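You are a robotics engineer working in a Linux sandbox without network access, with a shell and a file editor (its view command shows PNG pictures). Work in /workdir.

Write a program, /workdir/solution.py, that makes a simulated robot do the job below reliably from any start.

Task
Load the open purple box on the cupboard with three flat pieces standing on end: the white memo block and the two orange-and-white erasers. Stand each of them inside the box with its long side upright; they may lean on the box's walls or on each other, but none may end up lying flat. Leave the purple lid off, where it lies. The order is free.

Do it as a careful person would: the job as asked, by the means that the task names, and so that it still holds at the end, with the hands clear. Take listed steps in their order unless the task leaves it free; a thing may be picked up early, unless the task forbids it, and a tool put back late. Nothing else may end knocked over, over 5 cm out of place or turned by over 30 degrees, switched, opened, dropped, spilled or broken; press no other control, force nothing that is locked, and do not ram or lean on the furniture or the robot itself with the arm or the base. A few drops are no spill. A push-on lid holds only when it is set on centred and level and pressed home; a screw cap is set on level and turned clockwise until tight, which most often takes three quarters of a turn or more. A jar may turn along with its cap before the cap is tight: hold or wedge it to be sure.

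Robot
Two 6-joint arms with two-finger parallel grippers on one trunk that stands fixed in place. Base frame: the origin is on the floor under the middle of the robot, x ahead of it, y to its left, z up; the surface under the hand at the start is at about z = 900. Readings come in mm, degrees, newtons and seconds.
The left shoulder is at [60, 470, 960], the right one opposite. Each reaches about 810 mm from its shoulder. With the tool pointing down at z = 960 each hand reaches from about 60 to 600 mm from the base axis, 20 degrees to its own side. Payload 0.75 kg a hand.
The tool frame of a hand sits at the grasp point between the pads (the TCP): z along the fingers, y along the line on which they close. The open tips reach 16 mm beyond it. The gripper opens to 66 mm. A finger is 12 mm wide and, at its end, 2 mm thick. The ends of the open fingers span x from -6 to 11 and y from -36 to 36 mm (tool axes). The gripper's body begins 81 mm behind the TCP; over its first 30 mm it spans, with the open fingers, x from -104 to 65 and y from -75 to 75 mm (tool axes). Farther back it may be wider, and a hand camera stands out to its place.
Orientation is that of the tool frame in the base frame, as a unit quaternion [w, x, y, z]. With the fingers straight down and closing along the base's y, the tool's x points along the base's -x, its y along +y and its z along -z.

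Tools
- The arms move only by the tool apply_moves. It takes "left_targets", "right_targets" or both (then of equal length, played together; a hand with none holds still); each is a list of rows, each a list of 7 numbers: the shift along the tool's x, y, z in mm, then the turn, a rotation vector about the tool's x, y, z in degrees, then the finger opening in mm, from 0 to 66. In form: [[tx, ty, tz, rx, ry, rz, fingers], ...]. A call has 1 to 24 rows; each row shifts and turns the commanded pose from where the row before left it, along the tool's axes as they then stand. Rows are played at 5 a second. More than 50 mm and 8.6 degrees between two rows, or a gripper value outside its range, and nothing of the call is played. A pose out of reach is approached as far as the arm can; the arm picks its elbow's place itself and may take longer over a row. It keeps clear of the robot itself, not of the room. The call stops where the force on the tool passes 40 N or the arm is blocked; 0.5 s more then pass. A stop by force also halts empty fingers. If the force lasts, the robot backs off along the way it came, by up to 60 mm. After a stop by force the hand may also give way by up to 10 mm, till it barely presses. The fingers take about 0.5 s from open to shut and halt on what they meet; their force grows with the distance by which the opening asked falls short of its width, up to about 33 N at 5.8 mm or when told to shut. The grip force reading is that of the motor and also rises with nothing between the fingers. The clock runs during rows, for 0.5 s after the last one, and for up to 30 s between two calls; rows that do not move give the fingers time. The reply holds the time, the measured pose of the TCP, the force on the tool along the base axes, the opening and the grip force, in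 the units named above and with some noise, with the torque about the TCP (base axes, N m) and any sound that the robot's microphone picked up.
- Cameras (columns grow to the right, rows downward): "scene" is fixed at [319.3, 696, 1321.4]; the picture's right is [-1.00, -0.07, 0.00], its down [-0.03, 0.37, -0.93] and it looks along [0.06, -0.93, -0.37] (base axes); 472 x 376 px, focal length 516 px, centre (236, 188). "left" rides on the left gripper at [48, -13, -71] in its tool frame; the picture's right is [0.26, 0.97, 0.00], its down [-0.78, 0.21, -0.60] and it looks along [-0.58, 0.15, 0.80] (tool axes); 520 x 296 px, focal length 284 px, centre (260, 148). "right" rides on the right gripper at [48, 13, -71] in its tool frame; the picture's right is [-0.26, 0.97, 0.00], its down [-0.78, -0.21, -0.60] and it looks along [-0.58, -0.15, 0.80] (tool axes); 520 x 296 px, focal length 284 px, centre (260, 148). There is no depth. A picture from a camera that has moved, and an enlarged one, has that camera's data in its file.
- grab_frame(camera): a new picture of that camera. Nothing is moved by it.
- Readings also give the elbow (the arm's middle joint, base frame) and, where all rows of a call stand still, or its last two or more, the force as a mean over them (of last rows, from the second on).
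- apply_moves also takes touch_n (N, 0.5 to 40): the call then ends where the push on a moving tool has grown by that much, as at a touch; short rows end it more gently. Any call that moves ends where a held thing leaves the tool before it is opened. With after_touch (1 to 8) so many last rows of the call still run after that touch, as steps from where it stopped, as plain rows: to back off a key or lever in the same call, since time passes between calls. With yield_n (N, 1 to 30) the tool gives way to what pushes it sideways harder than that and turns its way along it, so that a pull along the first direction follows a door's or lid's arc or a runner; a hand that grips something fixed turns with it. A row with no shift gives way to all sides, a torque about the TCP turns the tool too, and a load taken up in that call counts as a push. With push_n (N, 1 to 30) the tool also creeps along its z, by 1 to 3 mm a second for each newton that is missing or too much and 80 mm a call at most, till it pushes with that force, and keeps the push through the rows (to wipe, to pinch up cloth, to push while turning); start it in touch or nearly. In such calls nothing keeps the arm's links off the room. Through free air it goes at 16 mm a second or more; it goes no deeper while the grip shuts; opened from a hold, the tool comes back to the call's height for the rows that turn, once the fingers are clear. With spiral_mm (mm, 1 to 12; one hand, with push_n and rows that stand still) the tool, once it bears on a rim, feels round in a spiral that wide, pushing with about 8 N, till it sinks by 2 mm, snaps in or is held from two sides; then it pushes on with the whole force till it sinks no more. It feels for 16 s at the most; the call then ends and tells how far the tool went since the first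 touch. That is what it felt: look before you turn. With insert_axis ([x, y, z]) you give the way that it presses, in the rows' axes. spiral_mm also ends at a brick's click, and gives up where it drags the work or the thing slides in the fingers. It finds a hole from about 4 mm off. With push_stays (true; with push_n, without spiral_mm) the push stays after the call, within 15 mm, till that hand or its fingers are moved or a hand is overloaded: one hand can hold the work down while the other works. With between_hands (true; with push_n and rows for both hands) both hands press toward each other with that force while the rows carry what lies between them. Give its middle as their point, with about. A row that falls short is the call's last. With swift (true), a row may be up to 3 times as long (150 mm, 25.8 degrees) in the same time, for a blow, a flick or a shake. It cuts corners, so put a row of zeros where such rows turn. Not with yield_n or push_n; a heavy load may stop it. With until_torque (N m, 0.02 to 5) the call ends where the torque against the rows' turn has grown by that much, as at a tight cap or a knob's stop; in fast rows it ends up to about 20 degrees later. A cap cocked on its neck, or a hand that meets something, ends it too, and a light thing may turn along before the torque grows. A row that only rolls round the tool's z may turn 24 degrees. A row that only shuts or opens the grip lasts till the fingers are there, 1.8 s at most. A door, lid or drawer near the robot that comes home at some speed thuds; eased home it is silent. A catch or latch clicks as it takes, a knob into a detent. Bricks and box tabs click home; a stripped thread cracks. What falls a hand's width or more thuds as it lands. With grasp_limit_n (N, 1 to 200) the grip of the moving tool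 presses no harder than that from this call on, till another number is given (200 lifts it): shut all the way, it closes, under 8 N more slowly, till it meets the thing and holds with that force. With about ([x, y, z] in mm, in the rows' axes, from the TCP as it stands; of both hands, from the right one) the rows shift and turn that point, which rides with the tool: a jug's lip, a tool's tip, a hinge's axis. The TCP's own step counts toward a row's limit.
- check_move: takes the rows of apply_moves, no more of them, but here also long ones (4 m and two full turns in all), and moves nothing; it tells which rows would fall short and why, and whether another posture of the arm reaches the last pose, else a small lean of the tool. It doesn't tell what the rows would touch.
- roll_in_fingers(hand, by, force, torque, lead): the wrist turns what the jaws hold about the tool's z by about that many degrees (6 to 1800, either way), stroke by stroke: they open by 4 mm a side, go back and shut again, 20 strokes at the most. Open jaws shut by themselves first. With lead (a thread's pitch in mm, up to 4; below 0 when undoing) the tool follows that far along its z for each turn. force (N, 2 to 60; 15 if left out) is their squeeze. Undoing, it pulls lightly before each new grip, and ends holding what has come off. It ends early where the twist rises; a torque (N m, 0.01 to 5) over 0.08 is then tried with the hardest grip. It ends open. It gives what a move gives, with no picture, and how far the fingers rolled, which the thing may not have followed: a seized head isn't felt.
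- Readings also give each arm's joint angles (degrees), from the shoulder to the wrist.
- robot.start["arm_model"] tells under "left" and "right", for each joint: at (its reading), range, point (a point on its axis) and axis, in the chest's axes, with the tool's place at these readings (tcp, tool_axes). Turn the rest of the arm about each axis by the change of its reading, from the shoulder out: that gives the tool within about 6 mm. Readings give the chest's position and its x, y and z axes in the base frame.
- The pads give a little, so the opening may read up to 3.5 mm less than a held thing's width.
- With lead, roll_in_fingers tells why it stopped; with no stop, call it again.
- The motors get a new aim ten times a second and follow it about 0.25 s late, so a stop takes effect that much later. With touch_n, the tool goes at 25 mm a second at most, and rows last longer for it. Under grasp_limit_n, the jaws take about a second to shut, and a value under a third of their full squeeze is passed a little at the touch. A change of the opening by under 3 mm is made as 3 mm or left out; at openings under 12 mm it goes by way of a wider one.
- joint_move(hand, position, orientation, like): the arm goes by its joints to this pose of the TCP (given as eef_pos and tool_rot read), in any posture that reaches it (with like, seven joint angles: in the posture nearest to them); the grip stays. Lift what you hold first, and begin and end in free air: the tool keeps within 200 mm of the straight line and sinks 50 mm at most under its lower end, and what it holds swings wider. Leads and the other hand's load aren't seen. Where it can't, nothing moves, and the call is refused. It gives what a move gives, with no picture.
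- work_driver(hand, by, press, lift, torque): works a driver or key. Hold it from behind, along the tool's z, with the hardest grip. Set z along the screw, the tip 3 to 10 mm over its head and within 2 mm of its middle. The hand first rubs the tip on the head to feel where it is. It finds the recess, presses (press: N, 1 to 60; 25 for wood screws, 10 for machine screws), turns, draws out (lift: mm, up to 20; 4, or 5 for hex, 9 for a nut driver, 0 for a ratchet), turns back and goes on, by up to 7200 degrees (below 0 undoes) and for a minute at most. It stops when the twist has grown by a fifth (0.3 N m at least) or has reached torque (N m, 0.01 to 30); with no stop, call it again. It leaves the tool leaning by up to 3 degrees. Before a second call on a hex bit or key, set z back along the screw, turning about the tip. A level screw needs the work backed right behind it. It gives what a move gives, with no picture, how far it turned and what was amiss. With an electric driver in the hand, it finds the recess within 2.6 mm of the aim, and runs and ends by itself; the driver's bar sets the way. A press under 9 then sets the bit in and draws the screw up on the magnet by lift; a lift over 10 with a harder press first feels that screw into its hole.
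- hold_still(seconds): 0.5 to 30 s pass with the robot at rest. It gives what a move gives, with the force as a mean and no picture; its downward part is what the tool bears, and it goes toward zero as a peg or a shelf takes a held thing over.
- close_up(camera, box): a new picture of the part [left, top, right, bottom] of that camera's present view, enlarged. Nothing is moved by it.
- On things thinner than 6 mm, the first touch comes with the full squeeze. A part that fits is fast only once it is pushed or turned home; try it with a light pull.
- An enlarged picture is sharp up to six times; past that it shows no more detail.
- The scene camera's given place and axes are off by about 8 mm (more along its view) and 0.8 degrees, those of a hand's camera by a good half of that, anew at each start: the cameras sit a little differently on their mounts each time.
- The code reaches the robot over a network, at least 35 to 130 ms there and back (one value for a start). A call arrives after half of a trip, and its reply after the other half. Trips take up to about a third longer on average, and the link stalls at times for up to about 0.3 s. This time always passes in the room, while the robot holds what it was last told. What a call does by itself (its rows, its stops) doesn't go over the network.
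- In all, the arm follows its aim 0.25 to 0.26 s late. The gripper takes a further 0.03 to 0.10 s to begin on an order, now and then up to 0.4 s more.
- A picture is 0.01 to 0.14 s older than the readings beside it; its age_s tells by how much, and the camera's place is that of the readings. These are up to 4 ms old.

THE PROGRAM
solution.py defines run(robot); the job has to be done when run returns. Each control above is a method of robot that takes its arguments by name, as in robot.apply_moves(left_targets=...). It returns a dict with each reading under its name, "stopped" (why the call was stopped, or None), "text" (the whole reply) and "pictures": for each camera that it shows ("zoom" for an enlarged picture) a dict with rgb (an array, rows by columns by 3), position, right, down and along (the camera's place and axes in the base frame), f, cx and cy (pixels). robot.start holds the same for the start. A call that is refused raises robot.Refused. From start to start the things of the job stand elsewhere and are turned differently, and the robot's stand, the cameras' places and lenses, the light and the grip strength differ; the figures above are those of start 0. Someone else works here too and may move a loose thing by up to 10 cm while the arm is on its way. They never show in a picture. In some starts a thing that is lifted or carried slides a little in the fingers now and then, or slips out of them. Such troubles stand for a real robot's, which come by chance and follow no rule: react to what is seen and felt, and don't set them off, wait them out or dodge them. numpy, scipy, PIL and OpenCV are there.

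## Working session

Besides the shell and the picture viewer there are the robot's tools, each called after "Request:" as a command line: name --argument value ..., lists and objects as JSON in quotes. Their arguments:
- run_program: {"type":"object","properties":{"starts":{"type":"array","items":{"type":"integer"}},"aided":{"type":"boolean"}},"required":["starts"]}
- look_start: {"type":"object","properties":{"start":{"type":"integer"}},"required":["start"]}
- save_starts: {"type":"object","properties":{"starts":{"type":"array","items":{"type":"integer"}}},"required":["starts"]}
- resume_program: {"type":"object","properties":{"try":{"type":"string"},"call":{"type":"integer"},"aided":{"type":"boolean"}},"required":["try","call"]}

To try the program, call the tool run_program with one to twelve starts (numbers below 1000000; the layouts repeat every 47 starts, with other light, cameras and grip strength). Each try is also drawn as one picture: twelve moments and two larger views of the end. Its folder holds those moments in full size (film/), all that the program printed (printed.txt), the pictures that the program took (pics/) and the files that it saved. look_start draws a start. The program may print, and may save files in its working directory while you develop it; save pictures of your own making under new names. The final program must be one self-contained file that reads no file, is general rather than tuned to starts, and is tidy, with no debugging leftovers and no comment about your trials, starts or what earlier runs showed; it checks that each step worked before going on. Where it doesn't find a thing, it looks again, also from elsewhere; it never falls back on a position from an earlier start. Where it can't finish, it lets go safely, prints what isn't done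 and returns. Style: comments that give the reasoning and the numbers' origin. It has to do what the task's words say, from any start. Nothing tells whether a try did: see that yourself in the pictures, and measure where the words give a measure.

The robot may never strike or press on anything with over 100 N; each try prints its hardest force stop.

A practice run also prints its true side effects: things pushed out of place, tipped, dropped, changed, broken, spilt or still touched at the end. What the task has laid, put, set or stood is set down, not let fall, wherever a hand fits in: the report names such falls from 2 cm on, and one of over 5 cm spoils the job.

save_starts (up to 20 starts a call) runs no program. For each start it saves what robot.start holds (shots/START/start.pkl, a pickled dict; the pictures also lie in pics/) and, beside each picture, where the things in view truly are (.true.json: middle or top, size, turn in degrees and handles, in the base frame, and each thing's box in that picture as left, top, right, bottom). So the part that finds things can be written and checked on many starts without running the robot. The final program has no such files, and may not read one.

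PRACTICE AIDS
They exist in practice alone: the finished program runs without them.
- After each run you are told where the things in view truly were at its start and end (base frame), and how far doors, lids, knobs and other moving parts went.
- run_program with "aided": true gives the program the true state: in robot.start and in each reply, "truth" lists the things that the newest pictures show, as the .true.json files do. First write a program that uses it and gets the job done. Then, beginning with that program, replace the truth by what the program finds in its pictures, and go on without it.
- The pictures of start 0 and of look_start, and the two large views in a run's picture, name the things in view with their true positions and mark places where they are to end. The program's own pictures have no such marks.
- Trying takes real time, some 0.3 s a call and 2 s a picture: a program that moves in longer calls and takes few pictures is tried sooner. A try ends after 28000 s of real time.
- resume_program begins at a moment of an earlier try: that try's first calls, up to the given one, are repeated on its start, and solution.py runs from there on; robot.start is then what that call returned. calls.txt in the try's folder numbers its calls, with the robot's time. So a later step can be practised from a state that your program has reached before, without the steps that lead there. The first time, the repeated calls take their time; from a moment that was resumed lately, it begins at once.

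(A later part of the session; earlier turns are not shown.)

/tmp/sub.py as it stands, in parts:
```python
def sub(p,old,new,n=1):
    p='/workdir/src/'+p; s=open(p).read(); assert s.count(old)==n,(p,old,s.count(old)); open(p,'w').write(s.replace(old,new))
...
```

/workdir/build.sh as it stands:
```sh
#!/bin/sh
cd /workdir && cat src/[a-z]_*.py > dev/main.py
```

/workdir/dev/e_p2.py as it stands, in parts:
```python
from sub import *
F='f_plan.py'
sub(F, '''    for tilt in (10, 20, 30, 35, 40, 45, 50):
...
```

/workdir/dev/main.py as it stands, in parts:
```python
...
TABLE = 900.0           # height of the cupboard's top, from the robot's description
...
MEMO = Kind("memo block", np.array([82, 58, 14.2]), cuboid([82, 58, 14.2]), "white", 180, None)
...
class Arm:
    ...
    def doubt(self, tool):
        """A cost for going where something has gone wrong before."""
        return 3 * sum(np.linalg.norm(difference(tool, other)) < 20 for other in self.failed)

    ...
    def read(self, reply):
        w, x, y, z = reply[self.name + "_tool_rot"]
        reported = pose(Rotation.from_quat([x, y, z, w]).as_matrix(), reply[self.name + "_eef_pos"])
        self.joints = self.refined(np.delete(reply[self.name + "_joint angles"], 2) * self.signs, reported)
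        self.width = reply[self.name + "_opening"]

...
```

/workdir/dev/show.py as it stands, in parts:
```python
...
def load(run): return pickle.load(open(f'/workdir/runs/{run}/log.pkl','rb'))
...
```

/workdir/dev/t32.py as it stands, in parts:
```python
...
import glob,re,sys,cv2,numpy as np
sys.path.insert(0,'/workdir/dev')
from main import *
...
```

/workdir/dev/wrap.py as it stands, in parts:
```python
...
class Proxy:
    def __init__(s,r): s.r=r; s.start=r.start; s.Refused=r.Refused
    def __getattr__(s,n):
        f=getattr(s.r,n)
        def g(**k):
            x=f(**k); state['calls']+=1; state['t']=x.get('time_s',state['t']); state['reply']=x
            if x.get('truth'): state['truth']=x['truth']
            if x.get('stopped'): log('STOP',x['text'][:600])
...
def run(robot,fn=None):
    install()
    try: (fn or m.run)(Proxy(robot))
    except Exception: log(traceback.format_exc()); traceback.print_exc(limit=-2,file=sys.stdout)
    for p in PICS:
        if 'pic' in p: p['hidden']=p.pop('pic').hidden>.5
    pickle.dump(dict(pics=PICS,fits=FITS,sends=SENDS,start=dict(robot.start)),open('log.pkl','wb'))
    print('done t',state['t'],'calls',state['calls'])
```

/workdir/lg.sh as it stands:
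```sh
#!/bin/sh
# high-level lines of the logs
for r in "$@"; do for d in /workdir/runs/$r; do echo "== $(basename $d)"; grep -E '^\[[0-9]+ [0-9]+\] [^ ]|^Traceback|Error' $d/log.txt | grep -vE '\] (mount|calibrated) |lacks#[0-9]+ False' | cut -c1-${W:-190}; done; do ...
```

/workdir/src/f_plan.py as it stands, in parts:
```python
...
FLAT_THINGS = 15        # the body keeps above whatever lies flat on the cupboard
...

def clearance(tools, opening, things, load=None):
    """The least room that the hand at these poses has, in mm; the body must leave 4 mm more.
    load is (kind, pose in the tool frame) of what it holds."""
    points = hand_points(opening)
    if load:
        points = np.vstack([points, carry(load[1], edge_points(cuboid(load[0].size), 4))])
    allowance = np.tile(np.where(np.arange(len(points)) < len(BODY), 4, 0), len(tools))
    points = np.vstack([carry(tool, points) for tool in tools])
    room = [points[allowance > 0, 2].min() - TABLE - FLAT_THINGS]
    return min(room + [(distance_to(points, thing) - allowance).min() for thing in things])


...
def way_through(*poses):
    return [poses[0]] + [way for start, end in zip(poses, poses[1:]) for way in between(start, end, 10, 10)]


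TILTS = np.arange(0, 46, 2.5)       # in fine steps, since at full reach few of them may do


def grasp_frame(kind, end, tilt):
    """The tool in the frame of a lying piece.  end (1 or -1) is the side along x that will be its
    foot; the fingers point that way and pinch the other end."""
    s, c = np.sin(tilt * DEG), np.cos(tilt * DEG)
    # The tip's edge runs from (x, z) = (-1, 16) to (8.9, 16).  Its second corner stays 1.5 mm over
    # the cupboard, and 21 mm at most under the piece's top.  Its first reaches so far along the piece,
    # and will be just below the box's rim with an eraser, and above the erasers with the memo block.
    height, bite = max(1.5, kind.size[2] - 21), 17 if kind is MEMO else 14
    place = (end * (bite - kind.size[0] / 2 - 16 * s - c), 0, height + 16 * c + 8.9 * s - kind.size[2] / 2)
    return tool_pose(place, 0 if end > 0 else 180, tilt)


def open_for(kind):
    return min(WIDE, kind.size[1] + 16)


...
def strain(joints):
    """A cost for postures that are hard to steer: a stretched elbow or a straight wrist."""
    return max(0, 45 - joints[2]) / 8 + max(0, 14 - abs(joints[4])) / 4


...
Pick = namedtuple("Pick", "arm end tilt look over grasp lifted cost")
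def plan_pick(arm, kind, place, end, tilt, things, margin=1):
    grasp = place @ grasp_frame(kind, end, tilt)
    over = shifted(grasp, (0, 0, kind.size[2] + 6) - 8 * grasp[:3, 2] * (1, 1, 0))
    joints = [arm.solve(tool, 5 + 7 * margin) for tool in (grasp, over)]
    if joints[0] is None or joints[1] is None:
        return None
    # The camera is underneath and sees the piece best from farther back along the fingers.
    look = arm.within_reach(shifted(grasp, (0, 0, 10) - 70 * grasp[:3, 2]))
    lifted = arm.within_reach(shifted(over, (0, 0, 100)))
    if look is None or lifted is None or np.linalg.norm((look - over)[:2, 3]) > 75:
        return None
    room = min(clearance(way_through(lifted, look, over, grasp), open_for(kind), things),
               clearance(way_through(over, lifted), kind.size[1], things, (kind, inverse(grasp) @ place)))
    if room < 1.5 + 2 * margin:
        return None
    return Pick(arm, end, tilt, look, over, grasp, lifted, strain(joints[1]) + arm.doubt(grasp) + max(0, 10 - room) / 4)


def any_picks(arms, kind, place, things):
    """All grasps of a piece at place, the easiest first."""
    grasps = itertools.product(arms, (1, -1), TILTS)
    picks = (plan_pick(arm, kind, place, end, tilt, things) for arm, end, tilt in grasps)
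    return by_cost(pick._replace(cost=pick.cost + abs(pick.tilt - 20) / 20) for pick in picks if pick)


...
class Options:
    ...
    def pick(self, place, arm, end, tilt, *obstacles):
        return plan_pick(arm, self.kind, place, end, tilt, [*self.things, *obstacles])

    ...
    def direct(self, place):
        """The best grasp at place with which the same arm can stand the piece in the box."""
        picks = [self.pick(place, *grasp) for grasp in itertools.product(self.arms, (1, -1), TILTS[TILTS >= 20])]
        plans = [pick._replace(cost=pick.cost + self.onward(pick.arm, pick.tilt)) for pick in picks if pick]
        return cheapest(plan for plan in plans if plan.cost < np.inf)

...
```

```bash
cd /workdir; cp -r src src_v12; python3 - <<'E'
import sys; sys.path.insert(0,'/workdir/dev')
from sub import *
f='f_plan.py'
sub(f,'''def clearance(tools, opening, things, load=None):
    """The least room that the hand at these poses has, in mm; the body must leave 4 mm more.
    load is (kind, pose in the tool frame) of what it holds."""''','''def clearance(tools, opening, things, load=None, floor=FLAT_THINGS):
    """The least room that the hand at these poses has, in mm; the body must leave 4 mm more.
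    load is (kind, pose in the tool frame) of what it holds."""''')
sub(f,"- TABLE - FLAT_THINGS]","- TABLE - floor]")
sub(f,'''TILTS = np.arange(0, 46, 2.5)       # in fine steps, since at full reach few of them may do
''','''TILTS = np.arange(0, 53, 2.5)       # in fine steps, since at full reach few of them may do
LOW_HAND = 43       # leant by more the hand reaches farther, but its camera all but touches the cupboard
''')
sub(f,'''    # the cupboard, and 21 mm at most under the piece's top.  Its first reaches so far along the piece,
    # and will be just below the box's rim with an eraser, and above the erasers with the memo block.
    height, bite = max(1.5, kind.size[2] - 21), 17 if kind is MEMO else 14
''','''    # the cupboard, the camera's corner (65, -60) 6 mm, and the tip 21 mm at most under the piece's top.
    height = max(1.5, 6 + (65 - 8.9) * s - (16 + 60) * c, kind.size[2] - 21)
    # The first corner reaches so far along the piece, and will be just below the box's rim with an
    # eraser, and above the erasers with the memo block.
    bite = 17 if kind is MEMO else 14
''')
sub(f,'''    room = min(clearance(way_through(lifted, look, over, grasp), open_for(kind), things),
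''','''    floor = 0 if tilt > LOW_HAND else FLAT_THINGS
    room = min(clearance(way_through(lifted, look, over, grasp), open_for(kind), things, floor=floor),
''')
sub(f,'''    return Pick(arm, end, tilt, look, over, grasp, lifted, strain(joints[1]) + arm.doubt(grasp) + max(0, 10 - room) / 4)
''','''    cost = strain(joints[1]) + arm.doubt(grasp) + max(0, 10 - room) / 4 + 3 * (tilt > LOW_HAND)
    return Pick(arm, end, tilt, look, over, grasp, lifted, cost)
''')
sub(f,'''        picks = [self.pick(place, *grasp) for grasp in itertools.product(self.arms, (1, -1), TILTS[TILTS >= 20])]
''','''        tilts = TILTS[(TILTS >= 20) & (TILTS < LOW_HAND)]
        picks = [self.pick(place, *grasp) for grasp in itertools.product(self.arms, (1, -1), tilts)]
''')
E
./build.sh; cd dev; cp /tmp/mc0.txt /tmp/mc0_a.txt; cp /tmp/mc1.txt /tmp/mc1_a.txt
(OMP_NUM_THREADS=1 OPENBLAS_NUM_THREADS=1 timeout 570 python3 t49.py 0 2 > /tmp/mc0.txt 2>&1 & OMP_NUM_THREADS=1 OPENBLAS_NUM_THREADS=1 timeout 570 python3 t49.py 1 2 > /tmp/mc1.txt 2>&1; wait); sort -n /tmp/mc0.txt /tmp/mc1.txt | awk '{print $2,$3,$4}' | sort -n | uniq -c; grep -h NONE /tmp/mc?.txt | sort -n
```

```text
      2 1 memo draw
      6 4 memo NONE
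      8 4 memo pick
      7 13 memo NONE
      9 13 memo draw
      3 13 memo pick
      9 20 eras pick
      3 22 eras draw
      1 22 eras pick
      2 23 memo pick
     13 26 memo draw
      4 26 memo pick
      8 32 memo pick
      1 39 memo draw
      4 44 memo pick
      2 46 eras NONE
      7 46 eras draw
      4 46 eras pick
     10 46 memo NONE
     25 46 memo slide
362 4 memo NONE [725.  68.] yaw 138 r 778 phi 11
373 4 memo NONE [720.  85.] yaw 149 r 764 phi 1
380 4 memo NONE [734.  95.] yaw 155 r 771 phi 4
386 4 memo NONE [722.  75.] yaw 142 r 771 phi 7
397 4 memo NONE [702. 102.] yaw 162 r 740 phi 12
398 4 memo NONE [730.  80.] yaw 156 r 776 phi 6
1320 13 memo NONE [689.  75.] yaw 85 r 743 phi 63
1322 13 memo NONE [692.  94.] yaw 93 r 735 phi 56
1324 13 memo NONE [694. 101.] yaw 83 r 734 phi 66
1335 13 memo NONE [685.  63.] yaw 107 r 746 phi 40
1346 13 memo NONE [687.  86.] yaw 90 r 736 phi 59
1354 13 memo NONE [682.  62.] yaw 98 r 744 phi 48
1357 13 memo NONE [687.  52.] yaw 82 r 753 phi 64
4811 46 memo NONE [ 776. -150.] yaw 47 r 785 phi 23
4814 46 memo NONE [ 798. -155.] yaw 25 r 803 phi 1
4818 46 memo NONE [ 800. -156.] yaw 43 r 804 phi 20
4819 46 memo NONE [ 780. -193.] yaw 33 r 771 phi 12
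4823 46 memo NONE [ 794. -146.] yaw 31 r 803 phi 7
4824 46 memo NONE [ 795. -144.] yaw 48 r 804 phi 24
4829 46 memo NONE [ 771. -145.] yaw 48 r 782 phi 24
4830 46 memo NONE [ 795. -152.] yaw 41 r 801 phi 18
4835 46 memo NONE [ 777. -197.] yaw 46 r 767 phi 25
4836 46 memo NONE [ 787. -156.] yaw 28 r 792 phi 5
4840 46 eras NONE [608. -64.] yaw 92 r 682 phi 56
4852 46 eras NONE [645. -42.] yaw 86 r 724 phi 50
```

```bash
cd /workdir; ls runs | grep -E '^0(1[2-9]|3[4-8]|4[5689])' | tr '\n' ' '; sed -n '214,222p' runs/055_start845/calls.txt; sed -n '218,226p' runs/055_start751/calls.txt; ls dev | tr '\n' ' '; grep -n "arm_model" -r dev/*.py | grep -v main.py | head
```

```text
012_start0 013_start8 014_start0 015_start0 016_start0 017_start0 018_start0 019_start0 019_start7 034_start165 035_start165 036_start165 037_start165 038_start165 045_start28 045_start29 045_start30 045_start32 045_start33 045_start34 045_start36 045_start37 045_start39 046_start40 046_start41 046_start42 046_start43 046_start44 046_start45 046_start46 214 253.6 s joint_move
215 254.4 s apply_moves
216 256.4 s joint_move
217 257.2 s apply_moves
218 258.4 s apply_moves
219 258.5 s grab_frame
220 258.9 s close_up
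221 261.1 s apply_moves
222 263.5 s joint_move
218 254.0 s apply_moves
219 255.2 s apply_moves
220 255.2 s grab_frame
221 255.3 s close_up
222 257.8 s apply_moves
223 257.9 s grab_frame
224 260.7 s apply_moves
225 262.8 s joint_move
226 263.5 s apply_moves
__pycache__ a.out b.out bx.pkl col.py dbg.py e1.py e2.py e3.py e4.py e5.py e_p1.py e_p2.py emod.py er.pkl extra.py feat.py ffit.py fit1.py fit1.txt fit2.py fit2.txt fits.pkl fr.py fr2.py fv.py j1.py j2.py j3.py j4.py kin.py main.py mode.txt mountpics.pkl mounts.pkl probe_drag.py probe_drag2.py probe_release.py probe_replay.py probe_upend.py show.py shp.py sub.py t1.py t10.py t11.py t12.py t13.py t14.py t15.py t16.py t17.py t18.pkl t18.py t19.py t2.py t20.py t21.py t22.py t23.py t24.py t25.py t26.py t27.py t28.py t29.py t3.py t30.py t31.py t32.py t33.py t34.py t35.py t36.py t4.py t40.py t41.py t42.py t43.py t44.py t45.py t46.py t47.py t48.py t49.py t5.out t5.py t6.py t7.py t8.py t9.py vis.py wrap.py wrapper.py dev/t16.py:7:    if 'start' not in D or 'arm_model' not in D['start']: continue
```

```bash
cd /workdir; python3 - <<'E'
s=open('dev/wrap.py').read()
s=s.replace("    def __init__(s,r): s.r=r; s.start=r.start; s.Refused=r.Refused\n","""    def __init__(s,r):
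        s.r=r; s.start=r.start; s.Refused=r.Refused
        if r.start['time_s']>1:
            base=pickle.load(open('/workdir/shots/46/start.pkl','rb')); st=r.hold_still(seconds=1)
            s.start={**base,**st,'pictures':{n:r.grab_frame(camera=n)['pictures'][n] for n in('left','right')}}
""")
s=s.replace("    try: (fn or m.run)(Proxy(robot))","    robot=Proxy(robot)\n    try: (fn or m.run)(robot)")
open('dev/wrap.py','w').write(s)
E
./build.sh
```

```text
(no output)
```

Request:
resume_program --try "055_start845" --call 221 --aided true

```text
start 845: the program ran to its end; ended at 939 s after 597 calls; force stops 1, the hardest at 40 N; side effects: slot box was pushed out of place; picture: runs/058_start845/film.png
truly, at the start (base frame, mm): memo block middle [727.0, -211.0, 907.0], turned -56.0 degrees; eraser middle [549.0, -57.0, 906.0], turned 94.0 degrees; eraser middle [400.0, -71.0, 906.0], turned 50.0 degrees; slotted lid middle [488.0, -332.0, 904.0], turned -45.0 degrees; slot box middle [581.0, -201.0, 929.0], turned -125.0 degrees
truly, at the end (base frame, mm): memo block middle [495.0, -158.0, 945.0], turned 145.0 degrees; slot box top [487.0, -169.0, 904.0], turned -125.0 degrees; eraser middle [522.0, -150.0, 935.0], turned 56.0 degrees; eraser middle [493.0, -128.0, 935.0], turned -124.0 degrees; slotted lid middle [488.0, -332.0, 904.0], turned -45.0 degrees; slot box middle [487.0, -169.0, 929.0], turned -125.0 degrees
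truly, parts that move: right cupboard door slides from 0 (shut) to 335 (open) mm: 0 at the start, 0 to 0 on the way, 0 at the end
Trouble: the eraser does not sit in the fingers as it was taken.
All three pieces were stood in the box.
done t 938.9 calls 594
```

```bash
cd /workdir; W=170 ./lg.sh '058_*' | grep -vE 'standing#|fallen#'; awk '/PICK memo/{f=1} f{print; n++} n>45{exit}' runs/058_start845/log.txt | cut -c1-190
```

```text
== 058_start845
[52 321] LOOK FAILED #17 box
[145 411] PICK eraser right 1 32.5 cost 0.4
[160 439] hoist [[385.0, -94.0, 957.0], [465.0, -54.0, 957.0], [465.0, -54.0, 1037.0]] 0.3s
[177 457] LOOK FAILED #74 box
[185 468] lowered [ 1.1  1.7 -0.5  0.6 -0.4 -0.4]
[185 468] let go [ 499.6 -126.2  934.9] yaw -125.0 tilt 87.3 q [106.  22.]
[194 477] PUT done m[766,-146,907] t0; e[549,-57,906] t0; e[493,-128,935] t90;
[226 510] PICK eraser left -1 52.5 cost 6.9
[240 531] hold#97 True 0.48/0.42 [-1.8  0.2  3.3 -0.9 -0.7 -0.6] at [553.  -58.3 905.3] yaw 94.8 tilt 0.6 w 20.8 m[766,-146,907] t0; e[549,-58,906] t0; e[493,-128,935] t9
[241 533] hoist [[531.0, -5.0, 1039.0]] 0.0s
[244 535] hold#99 False 0.51/0.45 [0. 0. 0. 0. 0. 0.] at [ 534.5  -36.9 1027.7] yaw 95.4 tilt 0.9 w 20.8 m[766,-146,907] t0; e[531,-35,1028] t0; e[493,-128,935] t90;
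[244 535] TROUBLE in pick the eraser does not sit in the fingers as it was taken
[244 535] RECOVER m[766,-146,907] t0; e[531,-35,1028] t0; e[493,-128,935] t90;
[246 539] LAY [579.4   3.8 921. ]
[246 539] hoist [[551.0, 27.0, 1039.0]] 0.0s
[249 540] hold#101 False 0.59/0.72 [0. 0. 0. 0. 0. 0.] at [ 554.4   -4.4 1030.1] yaw 95.6 tilt 1.2 w 20.8 m[766,-146,907] t0; e[551,-2,1030] t1; e[493,-128,935] t90;
[255 550] lowered [ 0.7 -2.3 -2.7 -1.2 -0.3  0.1]
[255 550] let go [583.  -32.1 906.2] yaw 95.3 tilt 1.9 q [27. 61.]
[296 590] DRAW [582.7 -29.9 906.9] yaw 94.6 tilt 0.2 -> [559.8 -10.4] open 7
[313 633] drawn [549.   -0.  905.8] yaw 95.3 tilt 0.8
[345 664] PICK eraser left -1 40.0 cost 1.8
[360 686] hoist [[531.0, 44.0, 1037.0]] 0.0s
[363 688] LAY [492.1 -10.  919.5]
[363 688] hoist [[476.0, 8.0, 1037.0]] 0.1s
[373 704] lowered [ 1.9 -0.4 -1.9 -0.6 -0.5  0.4]
[373 704] let go [522.6  -9.7 904.8] yaw -179.3 tilt 0.9 q [44. 66.]
[381 712] PICK eraser right -1 37.5 cost 0.3
[398 740] hoist [[489.0, -10.0, 957.0], [509.0, -50.0, 957.0], [509.0, -50.0, 1037.0]] 0.0s
[417 761] LOOK FAILED #159 box
[425 771] lowered [ 0.2  0.3  0.7  0.3 -0.3 -0.2]
[425 771] let go [ 527.7 -148.3  935.8] yaw 56.7 tilt 86.9 q [99. 28.]
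[434 780] PUT done m[766,-146,907] t0; e[521,-150,935] t90; e[492,-128,935] t90;
[466 813] PICK memo block right 1 52.5 cost 7.6
[485 837] STOP time_s: 836.6
[485 837] TROUBLE in send the right arm stopped in row 4 (right hand): the force on the tool passed its limit at 40 N (the readings are from after the stop); the commande
[490 842] inched right [-0.9 -0.7 -7.1  0.1  0.3 -0.2]
[490 842] hoist [[737.0, -171.0, 961.0], [677.0, -151.0, 961.0], [677.0, -151.0, 1041.0]] 0.0s
[495 847] LAY [ 671.4 -214.   921. ]
[495 847] hoist [[667.0, -218.0, 961.0], [647.0, -198.0, 961.0], [647.0, -198.0, 1041.0]] 0.0s
[505 859] lowered [ 0.5  1.1  0.   0.4 -0.6  0.1]
[505 859] let go [ 701.5 -188.   907.7] yaw 40.1 tilt 0.6 q [73. 26.]
[513 868] PICK memo block right 1 32.5 cost -0.7
[528 884] hoist [[672.0, -213.0, 960.0], [632.0, -193.0, 960.0], [632.0, -193.0, 1040.0]] 0.0s
[552 912] lowered [ 0.8 -0.4 -0.5  0.8 -0.3 -0.6]
[552 912] let go [ 501.8 -156.9  945.3] yaw -135.1 tilt 88.8 q [108.  26.]
[561 920] PUT done m[495,-158,945] t90; e[522,-150,935] t90; e[493,-128,935] t90;
[590 933] inspected, unseen []
[466 813] PICK memo block right 1 52.5 cost 7.6
[468 822]   jump left [ 272.   380.6 1169.1] q [-26. -20.  90.   5. 111.  -4.] dq [-0.1  0.1 -0.9  0.6  0.1 -0.3]
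[470 825]   jump right [ 701.2 -203.5  976.4] q [ 19.  42.  57.  26.  34. -34.] dq [-0.1 -0.1 -0.3 -0.3  0.1  0.4]
[471 826]   grip right 66.0 66.0 0.1
[473 826]  seen#176 right memo block 1.00/0.53 spot 3 dc 13.9 [ 772.4 -144.8  907.1] yaw 36.8 tilt 0.1 d [-2.   1.3 -0.2]
[474 829]   move right [ 737.4 -170.9  941.3] err [-1.6  1.1  1.2  0.   0.2  0.3] q [ 21.  58.  32.  19.  42. -26.] F [-33.4, -12.0, -2.7]
[474 829]   settle right [-1.6  1.1  1.2  0.   0.2  0.3]
[476 829]  seen#178 right memo block 0.99/0.73 spot 3 dc 2.3 [ 772.2 -144.7  907.4] yaw 36.9 tilt 0.1 d [-0.2  0.1  0.3]
[477 831]   move right [ 742.3 -167.1  921.3] err [ 1.3 -0.3  3.9  0.2 -0.6 -0.4] q [ 21.  62.  29.  19.  40. -25.] F [-4.8, -2.4, 4.2]
[478 832]   move right [ 739.5 -168.1  926.3] err [ 0.9  0.3  0.9  0.1 -0.4 -0.4] q [ 21.  60.  32.  19.  40. -26.] F [37.6, 13.0, -2.6]
[479 833]   move right [ 742.3 -167.1  921.3] err [-0.3 -1.6 -0.   0.1 -0.1 -0.1] q [ 21.  62.  30.  20.  40. -26.] F [-33.8, -10.7, -0.7]
[479 833]   settle right [-0.3 -1.6 -0.   0.1 -0.1 -0.1]
[481 833]  seen#180 right memo block 1.00/0.90 spot 3 dc 0.8 [ 772.4 -144.5  907.2] yaw 36.9 tilt 0.2 d [ 0.3  0.2 -0.2]
[482 835]   grip right 0 57.1 25.2
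[484 835]  hold#182 True 0.98/0.84 [-0.7  0.   0.3  0.   0.1 -0.1] at [ 773.5 -144.8  907.6] yaw 37.2 tilt 0.2 w 57.1 m[767,-147,908] t0; e[521,-150,935] t90; e[492,-128,935] t90;
[485 837] STOP time_s: 836.6
left_eef_pos: [273.2, 384.9, 1170.8]
left_tool_rot: [0.01, 0.168, 0.985, 0.036]
left_ft_force: [-0.3, 0.3, -2.6]
left_moment: [-0.12, -0.26, 0.01]
left_opening: 66.0
left_finger_force: 0.0
left_joint angles: [25.4, -20.7, 0.0, 89.6, -4.5, 111.2, 4.3]
left_elbow: [14.0, 491.9, 1261.8]
right_eef_pos: [736.1, -167.3, 927.5]
right_tool_rot: [0.411, -0.293, 0.852, 0.136]
right_ft_force: [-32.3, -10.5, -1.1]
right_moment: [0.02, -0.34, -0.11]
right_opening: 57.1
right_finger_force: 26.1
right_joint angles: [20.7, 60.3, 0.0, 30.5, 20.0, 40.8, -26.7]
right_elbow: [330.8, -367.9, 1057.1]

[485 837]   text stops so far: 1, the hardest at 40 N | stopped in row 4 (right hand): the force on the tool passed its limit at 40 N (the readings are from after the stop); the commanded po
[485 837] TROUBLE in send the right arm stopped in row 4 (right hand): the force on the tool passed its limit at 40 N (the readings are from after the stop); the commanded pose is now the me
[486 838]   text stops so far: 1, the hardest at 40 N
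[490 842] inched right [-0.9 -0.7 -7.1  0.1  0.3 -0.2]
[490 842]   move right [ 737.5 -170.8  941.2] err [-0.9 -0.7 -7.1  0.1  0.3 -0.2] q [ 21.  58.  34.  20.  40. -26.] F [-9.3, -4.5, 3.6]
[490 842] hoist [[737.0, -171.0, 961.0], [677.0, -151.0, 961.0], [677.0, -151.0, 1041.0]] 0.0s
[491 843]   move right [ 737.5 -170.8  961.2] err [-0.3  0.5 -8.9 -0.2  0.8 -0.1] q [ 21.  60.  28.  18.  45. -24.] F [-27.8, -9.5, -4.4]
[492 845]   move right [ 677.5 -150.8  961.2] err [ 0.7 -0.  -4.3  0.   0.2  0.1] q [ 25.  43.  60.  20.  29. -26.] F [27.5, 11.6, -3.1]
[493 847]   move right [ 677.5 -150.8 1041.2] err [-1.1  1.6  6.4  0.3 -0.5  0.4] q [ 25.  40.  47.  14.  43. -19.] F [0.0, 0.0, -10.3]
[495 847]  hold#184 True 0.95/0.84 [-0.1 -0.  -0.1 -0.  -0.1  0.1] at [ 707.1 -125.7 1032.9] yaw 37.4 tilt 0.7 w 57.1 m[701,-127,1034] t1; e[521,-150,935] t90; e[492,-128,935] t90;
[495 847] LAY [ 671.4 -214.   921. ]
[495 847] hoist [[667.0, -218.0, 961.0], [647.0, -198.0, 961.0], [647.0, -198.0, 1041.0]] 0.0s
[496 849]   swing right [ 647.5 -199.3 1039.3] q [ 20.  29.  68.  26.  37. -35.] dq [-0.2  0.2  0.1  0.3 -0.1 -0.2]
```

```bash
cd /workdir; python3 - <<'E'
import sys; sys.path.insert(0,'/workdir/dev')
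from sub import *
f='f_plan.py'
sub(f,'''TILTS = np.arange(0, 53, 2.5)       # in fine steps, since at full reach few of them may do
LOW_HAND = 43       # leant by more the hand reaches farther, but its camera all but touches the cupboard
''','''TILTS = np.arange(0, 43, 2.5)       # in fine steps, since at full reach few of them may do
# Leant further the hand reaches 30 mm farther, but its camera all but touches the cupboard, and from
# there it makes out only the memo block.
LAST_RESORTS = (45, 47.5, 50, 52.5)
''')
sub(f,"    floor = 0 if tilt > LOW_HAND else FLAT_THINGS\n","    floor = 0 if tilt in LAST_RESORTS else FLAT_THINGS\n")
sub(f,"3 * (tilt > LOW_HAND)","3 * (tilt in LAST_RESORTS)")
sub(f,'''        tilts = TILTS[(TILTS >= 20) & (TILTS < LOW_HAND)]
        picks = [self.pick(place, *grasp) for grasp in itertools.product(self.arms, (1, -1), tilts)]
''','''        picks = [self.pick(place, *grasp) for grasp in itertools.product(self.arms, (1, -1), TILTS[TILTS >= 20])]
''')
sub(f,'''    grasps = itertools.product(arms, (1, -1), TILTS)
''','''    grasps = itertools.product(arms, (1, -1), (*TILTS, *LAST_RESORTS) if kind is MEMO else TILTS)
''')
E
./build.sh; awk 'length>120{print FILENAME": "FNR}' src/*.py; grep -n "def plan_pick" -A22 src/f_plan.py
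```

```text
105:def plan_pick(arm, kind, place, end, tilt, things, margin=1):
106-    grasp = place @ grasp_frame(kind, end, tilt)
107-    over = shifted(grasp, (0, 0, kind.size[2] + 6) - 8 * grasp[:3, 2] * (1, 1, 0))
108-    joints = [arm.solve(tool, 5 + 7 * margin) for tool in (grasp, over)]
109-    if joints[0] is None or joints[1] is None:
110-        return None
111-    # The camera is underneath and sees the piece best from farther back along the fingers.
112-    look = arm.within_reach(shifted(grasp, (0, 0, 10) - 70 * grasp[:3, 2]))
113-    lifted = arm.within_reach(shifted(over, (0, 0, 100)))
114-    if look is None or lifted is None or np.linalg.norm((look - over)[:2, 3]) > 75:
115-        return None
116-    floor = 0 if tilt in LAST_RESORTS else FLAT_THINGS
117-    room = min(clearance(way_through(lifted, look, over, grasp), open_for(kind), things, floor=floor),
118-               clearance(way_through(over, lifted), kind.size[1], things, (kind, inverse(grasp) @ place)))
119-    if room < 1.5 + 2 * margin:
120-        return None
121-    cost = strain(joints[1]) + arm.doubt(grasp) + max(0, 10 - room) / 4 + 3 * (tilt in LAST_RESORTS)
122-    return Pick(arm, end, tilt, look, over, grasp, lifted, cost)
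123-
124-
125-def any_picks(arms, kind, place, things):
126-    """All grasps of a piece at place, the easiest first."""
127-    grasps = itertools.product(arms, (1, -1), (*TILTS, *LAST_RESORTS) if kind is MEMO else TILTS)
```

Request:
run_program --starts '[751,798,845,516,892,939]' --aided true

```text
start 751: the program ran to its end; ended at 745 s after 616 calls; force stops 2, the hardest at 40 N; side effects: none; picture: runs/059_start751/film.png
truly, at the start (base frame, mm): memo block middle [727.0, -211.0, 907.0], turned -56.0 degrees; eraser middle [549.0, -57.0, 906.0], turned 94.0 degrees; eraser middle [400.0, -71.0, 906.0], turned 50.0 degrees; slotted lid middle [488.0, -332.0, 904.0], turned -45.0 degrees; slot box middle [581.0, -201.0, 929.0], turned -125.0 degrees
truly, at the end (base frame, mm): memo block middle [597.0, -179.0, 945.0], turned 145.0 degrees; eraser middle [614.0, -224.0, 935.0], turned -153.0 degrees; eraser middle [616.0, -173.0, 935.0], turned -153.0 degrees; slotted lid middle [488.0, -332.0, 904.0], turned -45.0 degrees; slot box middle [587.0, -198.0, 929.0], turned -125.0 degrees
truly, parts that move: right cupboard door slides from 0 (shut) to 335 (open) mm: 0 at the start, 0 to 0 on the way, 0 at the end
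All three pieces were stood in the box. The last look did not show one eraser.
done t 744.7 calls 616

start 798: the program ran to its end; ended at 1014 s after 879 calls; force stops 5, the hardest at 40 N; side effects: none; picture: runs/059_start798/film.png
truly, at the start (base frame, mm): memo block middle [727.0, -211.0, 907.0], turned -56.0 degrees; slot box top [581.0, -201.0, 904.0], turned -125.0 degrees; eraser middle [549.0, -57.0, 906.0], turned 94.0 degrees; eraser middle [400.0, -71.0, 906.0], turned 50.0 degrees; slotted lid middle [488.0, -332.0, 904.0], turned -45.0 degrees; slot box middle [581.0, -201.0, 929.0], turned -125.0 degrees
truly, at the end (base frame, mm): memo block middle [594.0, -211.0, 945.0], turned 55.0 degrees; eraser middle [585.0, -161.0, 935.0], turned 173.0 degrees; eraser middle [604.0, -226.0, 935.0], turned 173.0 degrees; slotted lid middle [488.0, -332.0, 904.0], turned -45.0 degrees; slot box middle [580.0, -201.0, 929.0], turned -125.0 degrees
truly, parts that move: right cupboard door slides from 0 (shut) to 335 (open) mm: 0 at the start, 0 to 0 on the way, 0 at the end
Trouble: the right arm stopped in row 1 (right hand): the held thing left the tool; the commanded pose is now the measured one.
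Trouble: the right arm stopped in row 6 (right hand): the held thing left the tool; the commanded pose is now the measured one.
All three pieces were stood in the box. The last look did not show one eraser.
done t 1013.8 calls 879

start 845: the program ran to its end; ended at 756 s after 613 calls; force stops 0; side effects: none; picture: runs/059_start845/film.png
truly, at the start (base frame, mm): memo block middle [727.0, -211.0, 907.0], turned -56.0 degrees; eraser middle [549.0, -57.0, 906.0], turned 94.0 degrees; eraser middle [400.0, -71.0, 906.0], turned 50.0 degrees; slotted lid middle [488.0, -332.0, 904.0], turned -45.0 degrees; slot box middle [581.0, -201.0, 929.0], turned -125.0 degrees
truly, at the end (base frame, mm): memo block middle [589.0, -189.0, 945.0], turned 145.0 degrees; slot box top [581.0, -201.0, 904.0], turned -126.0 degrees; eraser middle [587.0, -163.0, 935.0], turned -124.0 degrees; eraser middle [614.0, -183.0, 935.0], turned -124.0 degrees; slotted lid middle [488.0, -332.0, 904.0], turned -45.0 degrees; slot box middle [581.0, -201.0, 929.0], turned -126.0 degrees
truly, parts that move: right cupboard door slides from 0 (shut) to 335 (open) mm: 0 at the start, 0 to 0 on the way, 0 at the end
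All three pieces were stood in the box. The last look did not show one eraser.
done t 756.2 calls 613

start 516: the program ran to its end; ended at 759 s after 634 calls; force stops 0; side effects: none; picture: runs/059_start516/film.png
truly, at the start (base frame, mm): memo block middle [727.0, -211.0, 907.0], turned -56.0 degrees; eraser middle [549.0, -57.0, 906.0], turned 94.0 degrees; eraser middle [400.0, -71.0, 906.0], turned 50.0 degrees; slotted lid middle [488.0, -332.0, 904.0], turned -45.0 degrees; slot box middle [581.0, -201.0, 929.0], turned -125.0 degrees
truly, at the end (base frame, mm): memo block middle [592.0, -184.0, 945.0], turned 144.0 degrees; slot box top [579.0, -202.0, 904.0], turned -126.0 degrees; eraser middle [587.0, -160.0, 935.0], turned -143.0 degrees; eraser middle [599.0, -239.0, 935.0], turned -143.0 degrees; slotted lid middle [488.0, -332.0, 904.0], turned -45.0 degrees; slot box middle [579.0, -202.0, 929.0], turned -126.0 degrees
truly, parts that move: right cupboard door slides from 0 (shut) to 335 (open) mm: 0 at the start, 0 to 0 on the way, 0 at the end
All three pieces were stood in the box.
done t 758.6 calls 634

start 892: the program ran to its end; ended at 856 s after 687 calls; force stops 1, the hardest at 40 N; side effects: none; picture: runs/059_start892/film.png
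truly, at the start (base frame, mm): memo block middle [727.0, -211.0, 907.0], turned -56.0 degrees; eraser middle [549.0, -57.0, 906.0], turned 94.0 degrees; eraser middle [400.0, -71.0, 906.0], turned 50.0 degrees; slotted lid middle [488.0, -332.0, 904.0], turned -45.0 degrees; slot box middle [581.0, -201.0, 929.0], turned -125.0 degrees
truly, at the end (base frame, mm): memo block middle [592.0, -186.0, 945.0], turned 145.0 degrees; eraser middle [601.0, -237.0, 935.0], turned 20.0 degrees; eraser middle [608.0, -176.0, 935.0], turned -160.0 degrees; slotted lid middle [488.0, -332.0, 904.0], turned -45.0 degrees; slot box middle [582.0, -202.0, 929.0], turned -125.0 degrees
truly, parts that move: right cupboard door slides from 0 (shut) to 335 (open) mm: 0 at the start, 0 to 0 on the way, 0 at the end
Trouble: the memo block is no longer where it was.
All three pieces were stood in the box. The last look did not show one eraser.
done t 855.9 calls 687

start 939: the program ran to its end; ended at 670 s after 551 calls; force stops 0; side effects: none; picture: runs/059_start939/film.png
truly, at the start (base frame, mm): memo block middle [727.0, -211.0, 907.0], turned -56.0 degrees; slot box top [581.0, -201.0, 904.0], turned -125.0 degrees; eraser middle [549.0, -57.0, 906.0], turned 94.0 degrees; eraser middle [400.0, -71.0, 906.0], turned 50.0 degrees; slotted lid middle [488.0, -332.0, 904.0], turned -45.0 degrees; slot box middle [581.0, -201.0, 929.0], turned -125.0 degrees
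truly, at the end (base frame, mm): memo block middle [576.0, -196.0, 945.0], turned 54.0 degrees; eraser middle [609.0, -204.0, 935.0], turned -153.0 degrees; eraser middle [617.0, -183.0, 935.0], turned -153.0 degrees; slotted lid middle [488.0, -332.0, 904.0], turned -45.0 degrees; slot box middle [582.0, -201.0, 929.0], turned -126.0 degrees
All three pieces were stood in the box.
done t 669.8 calls 551
```

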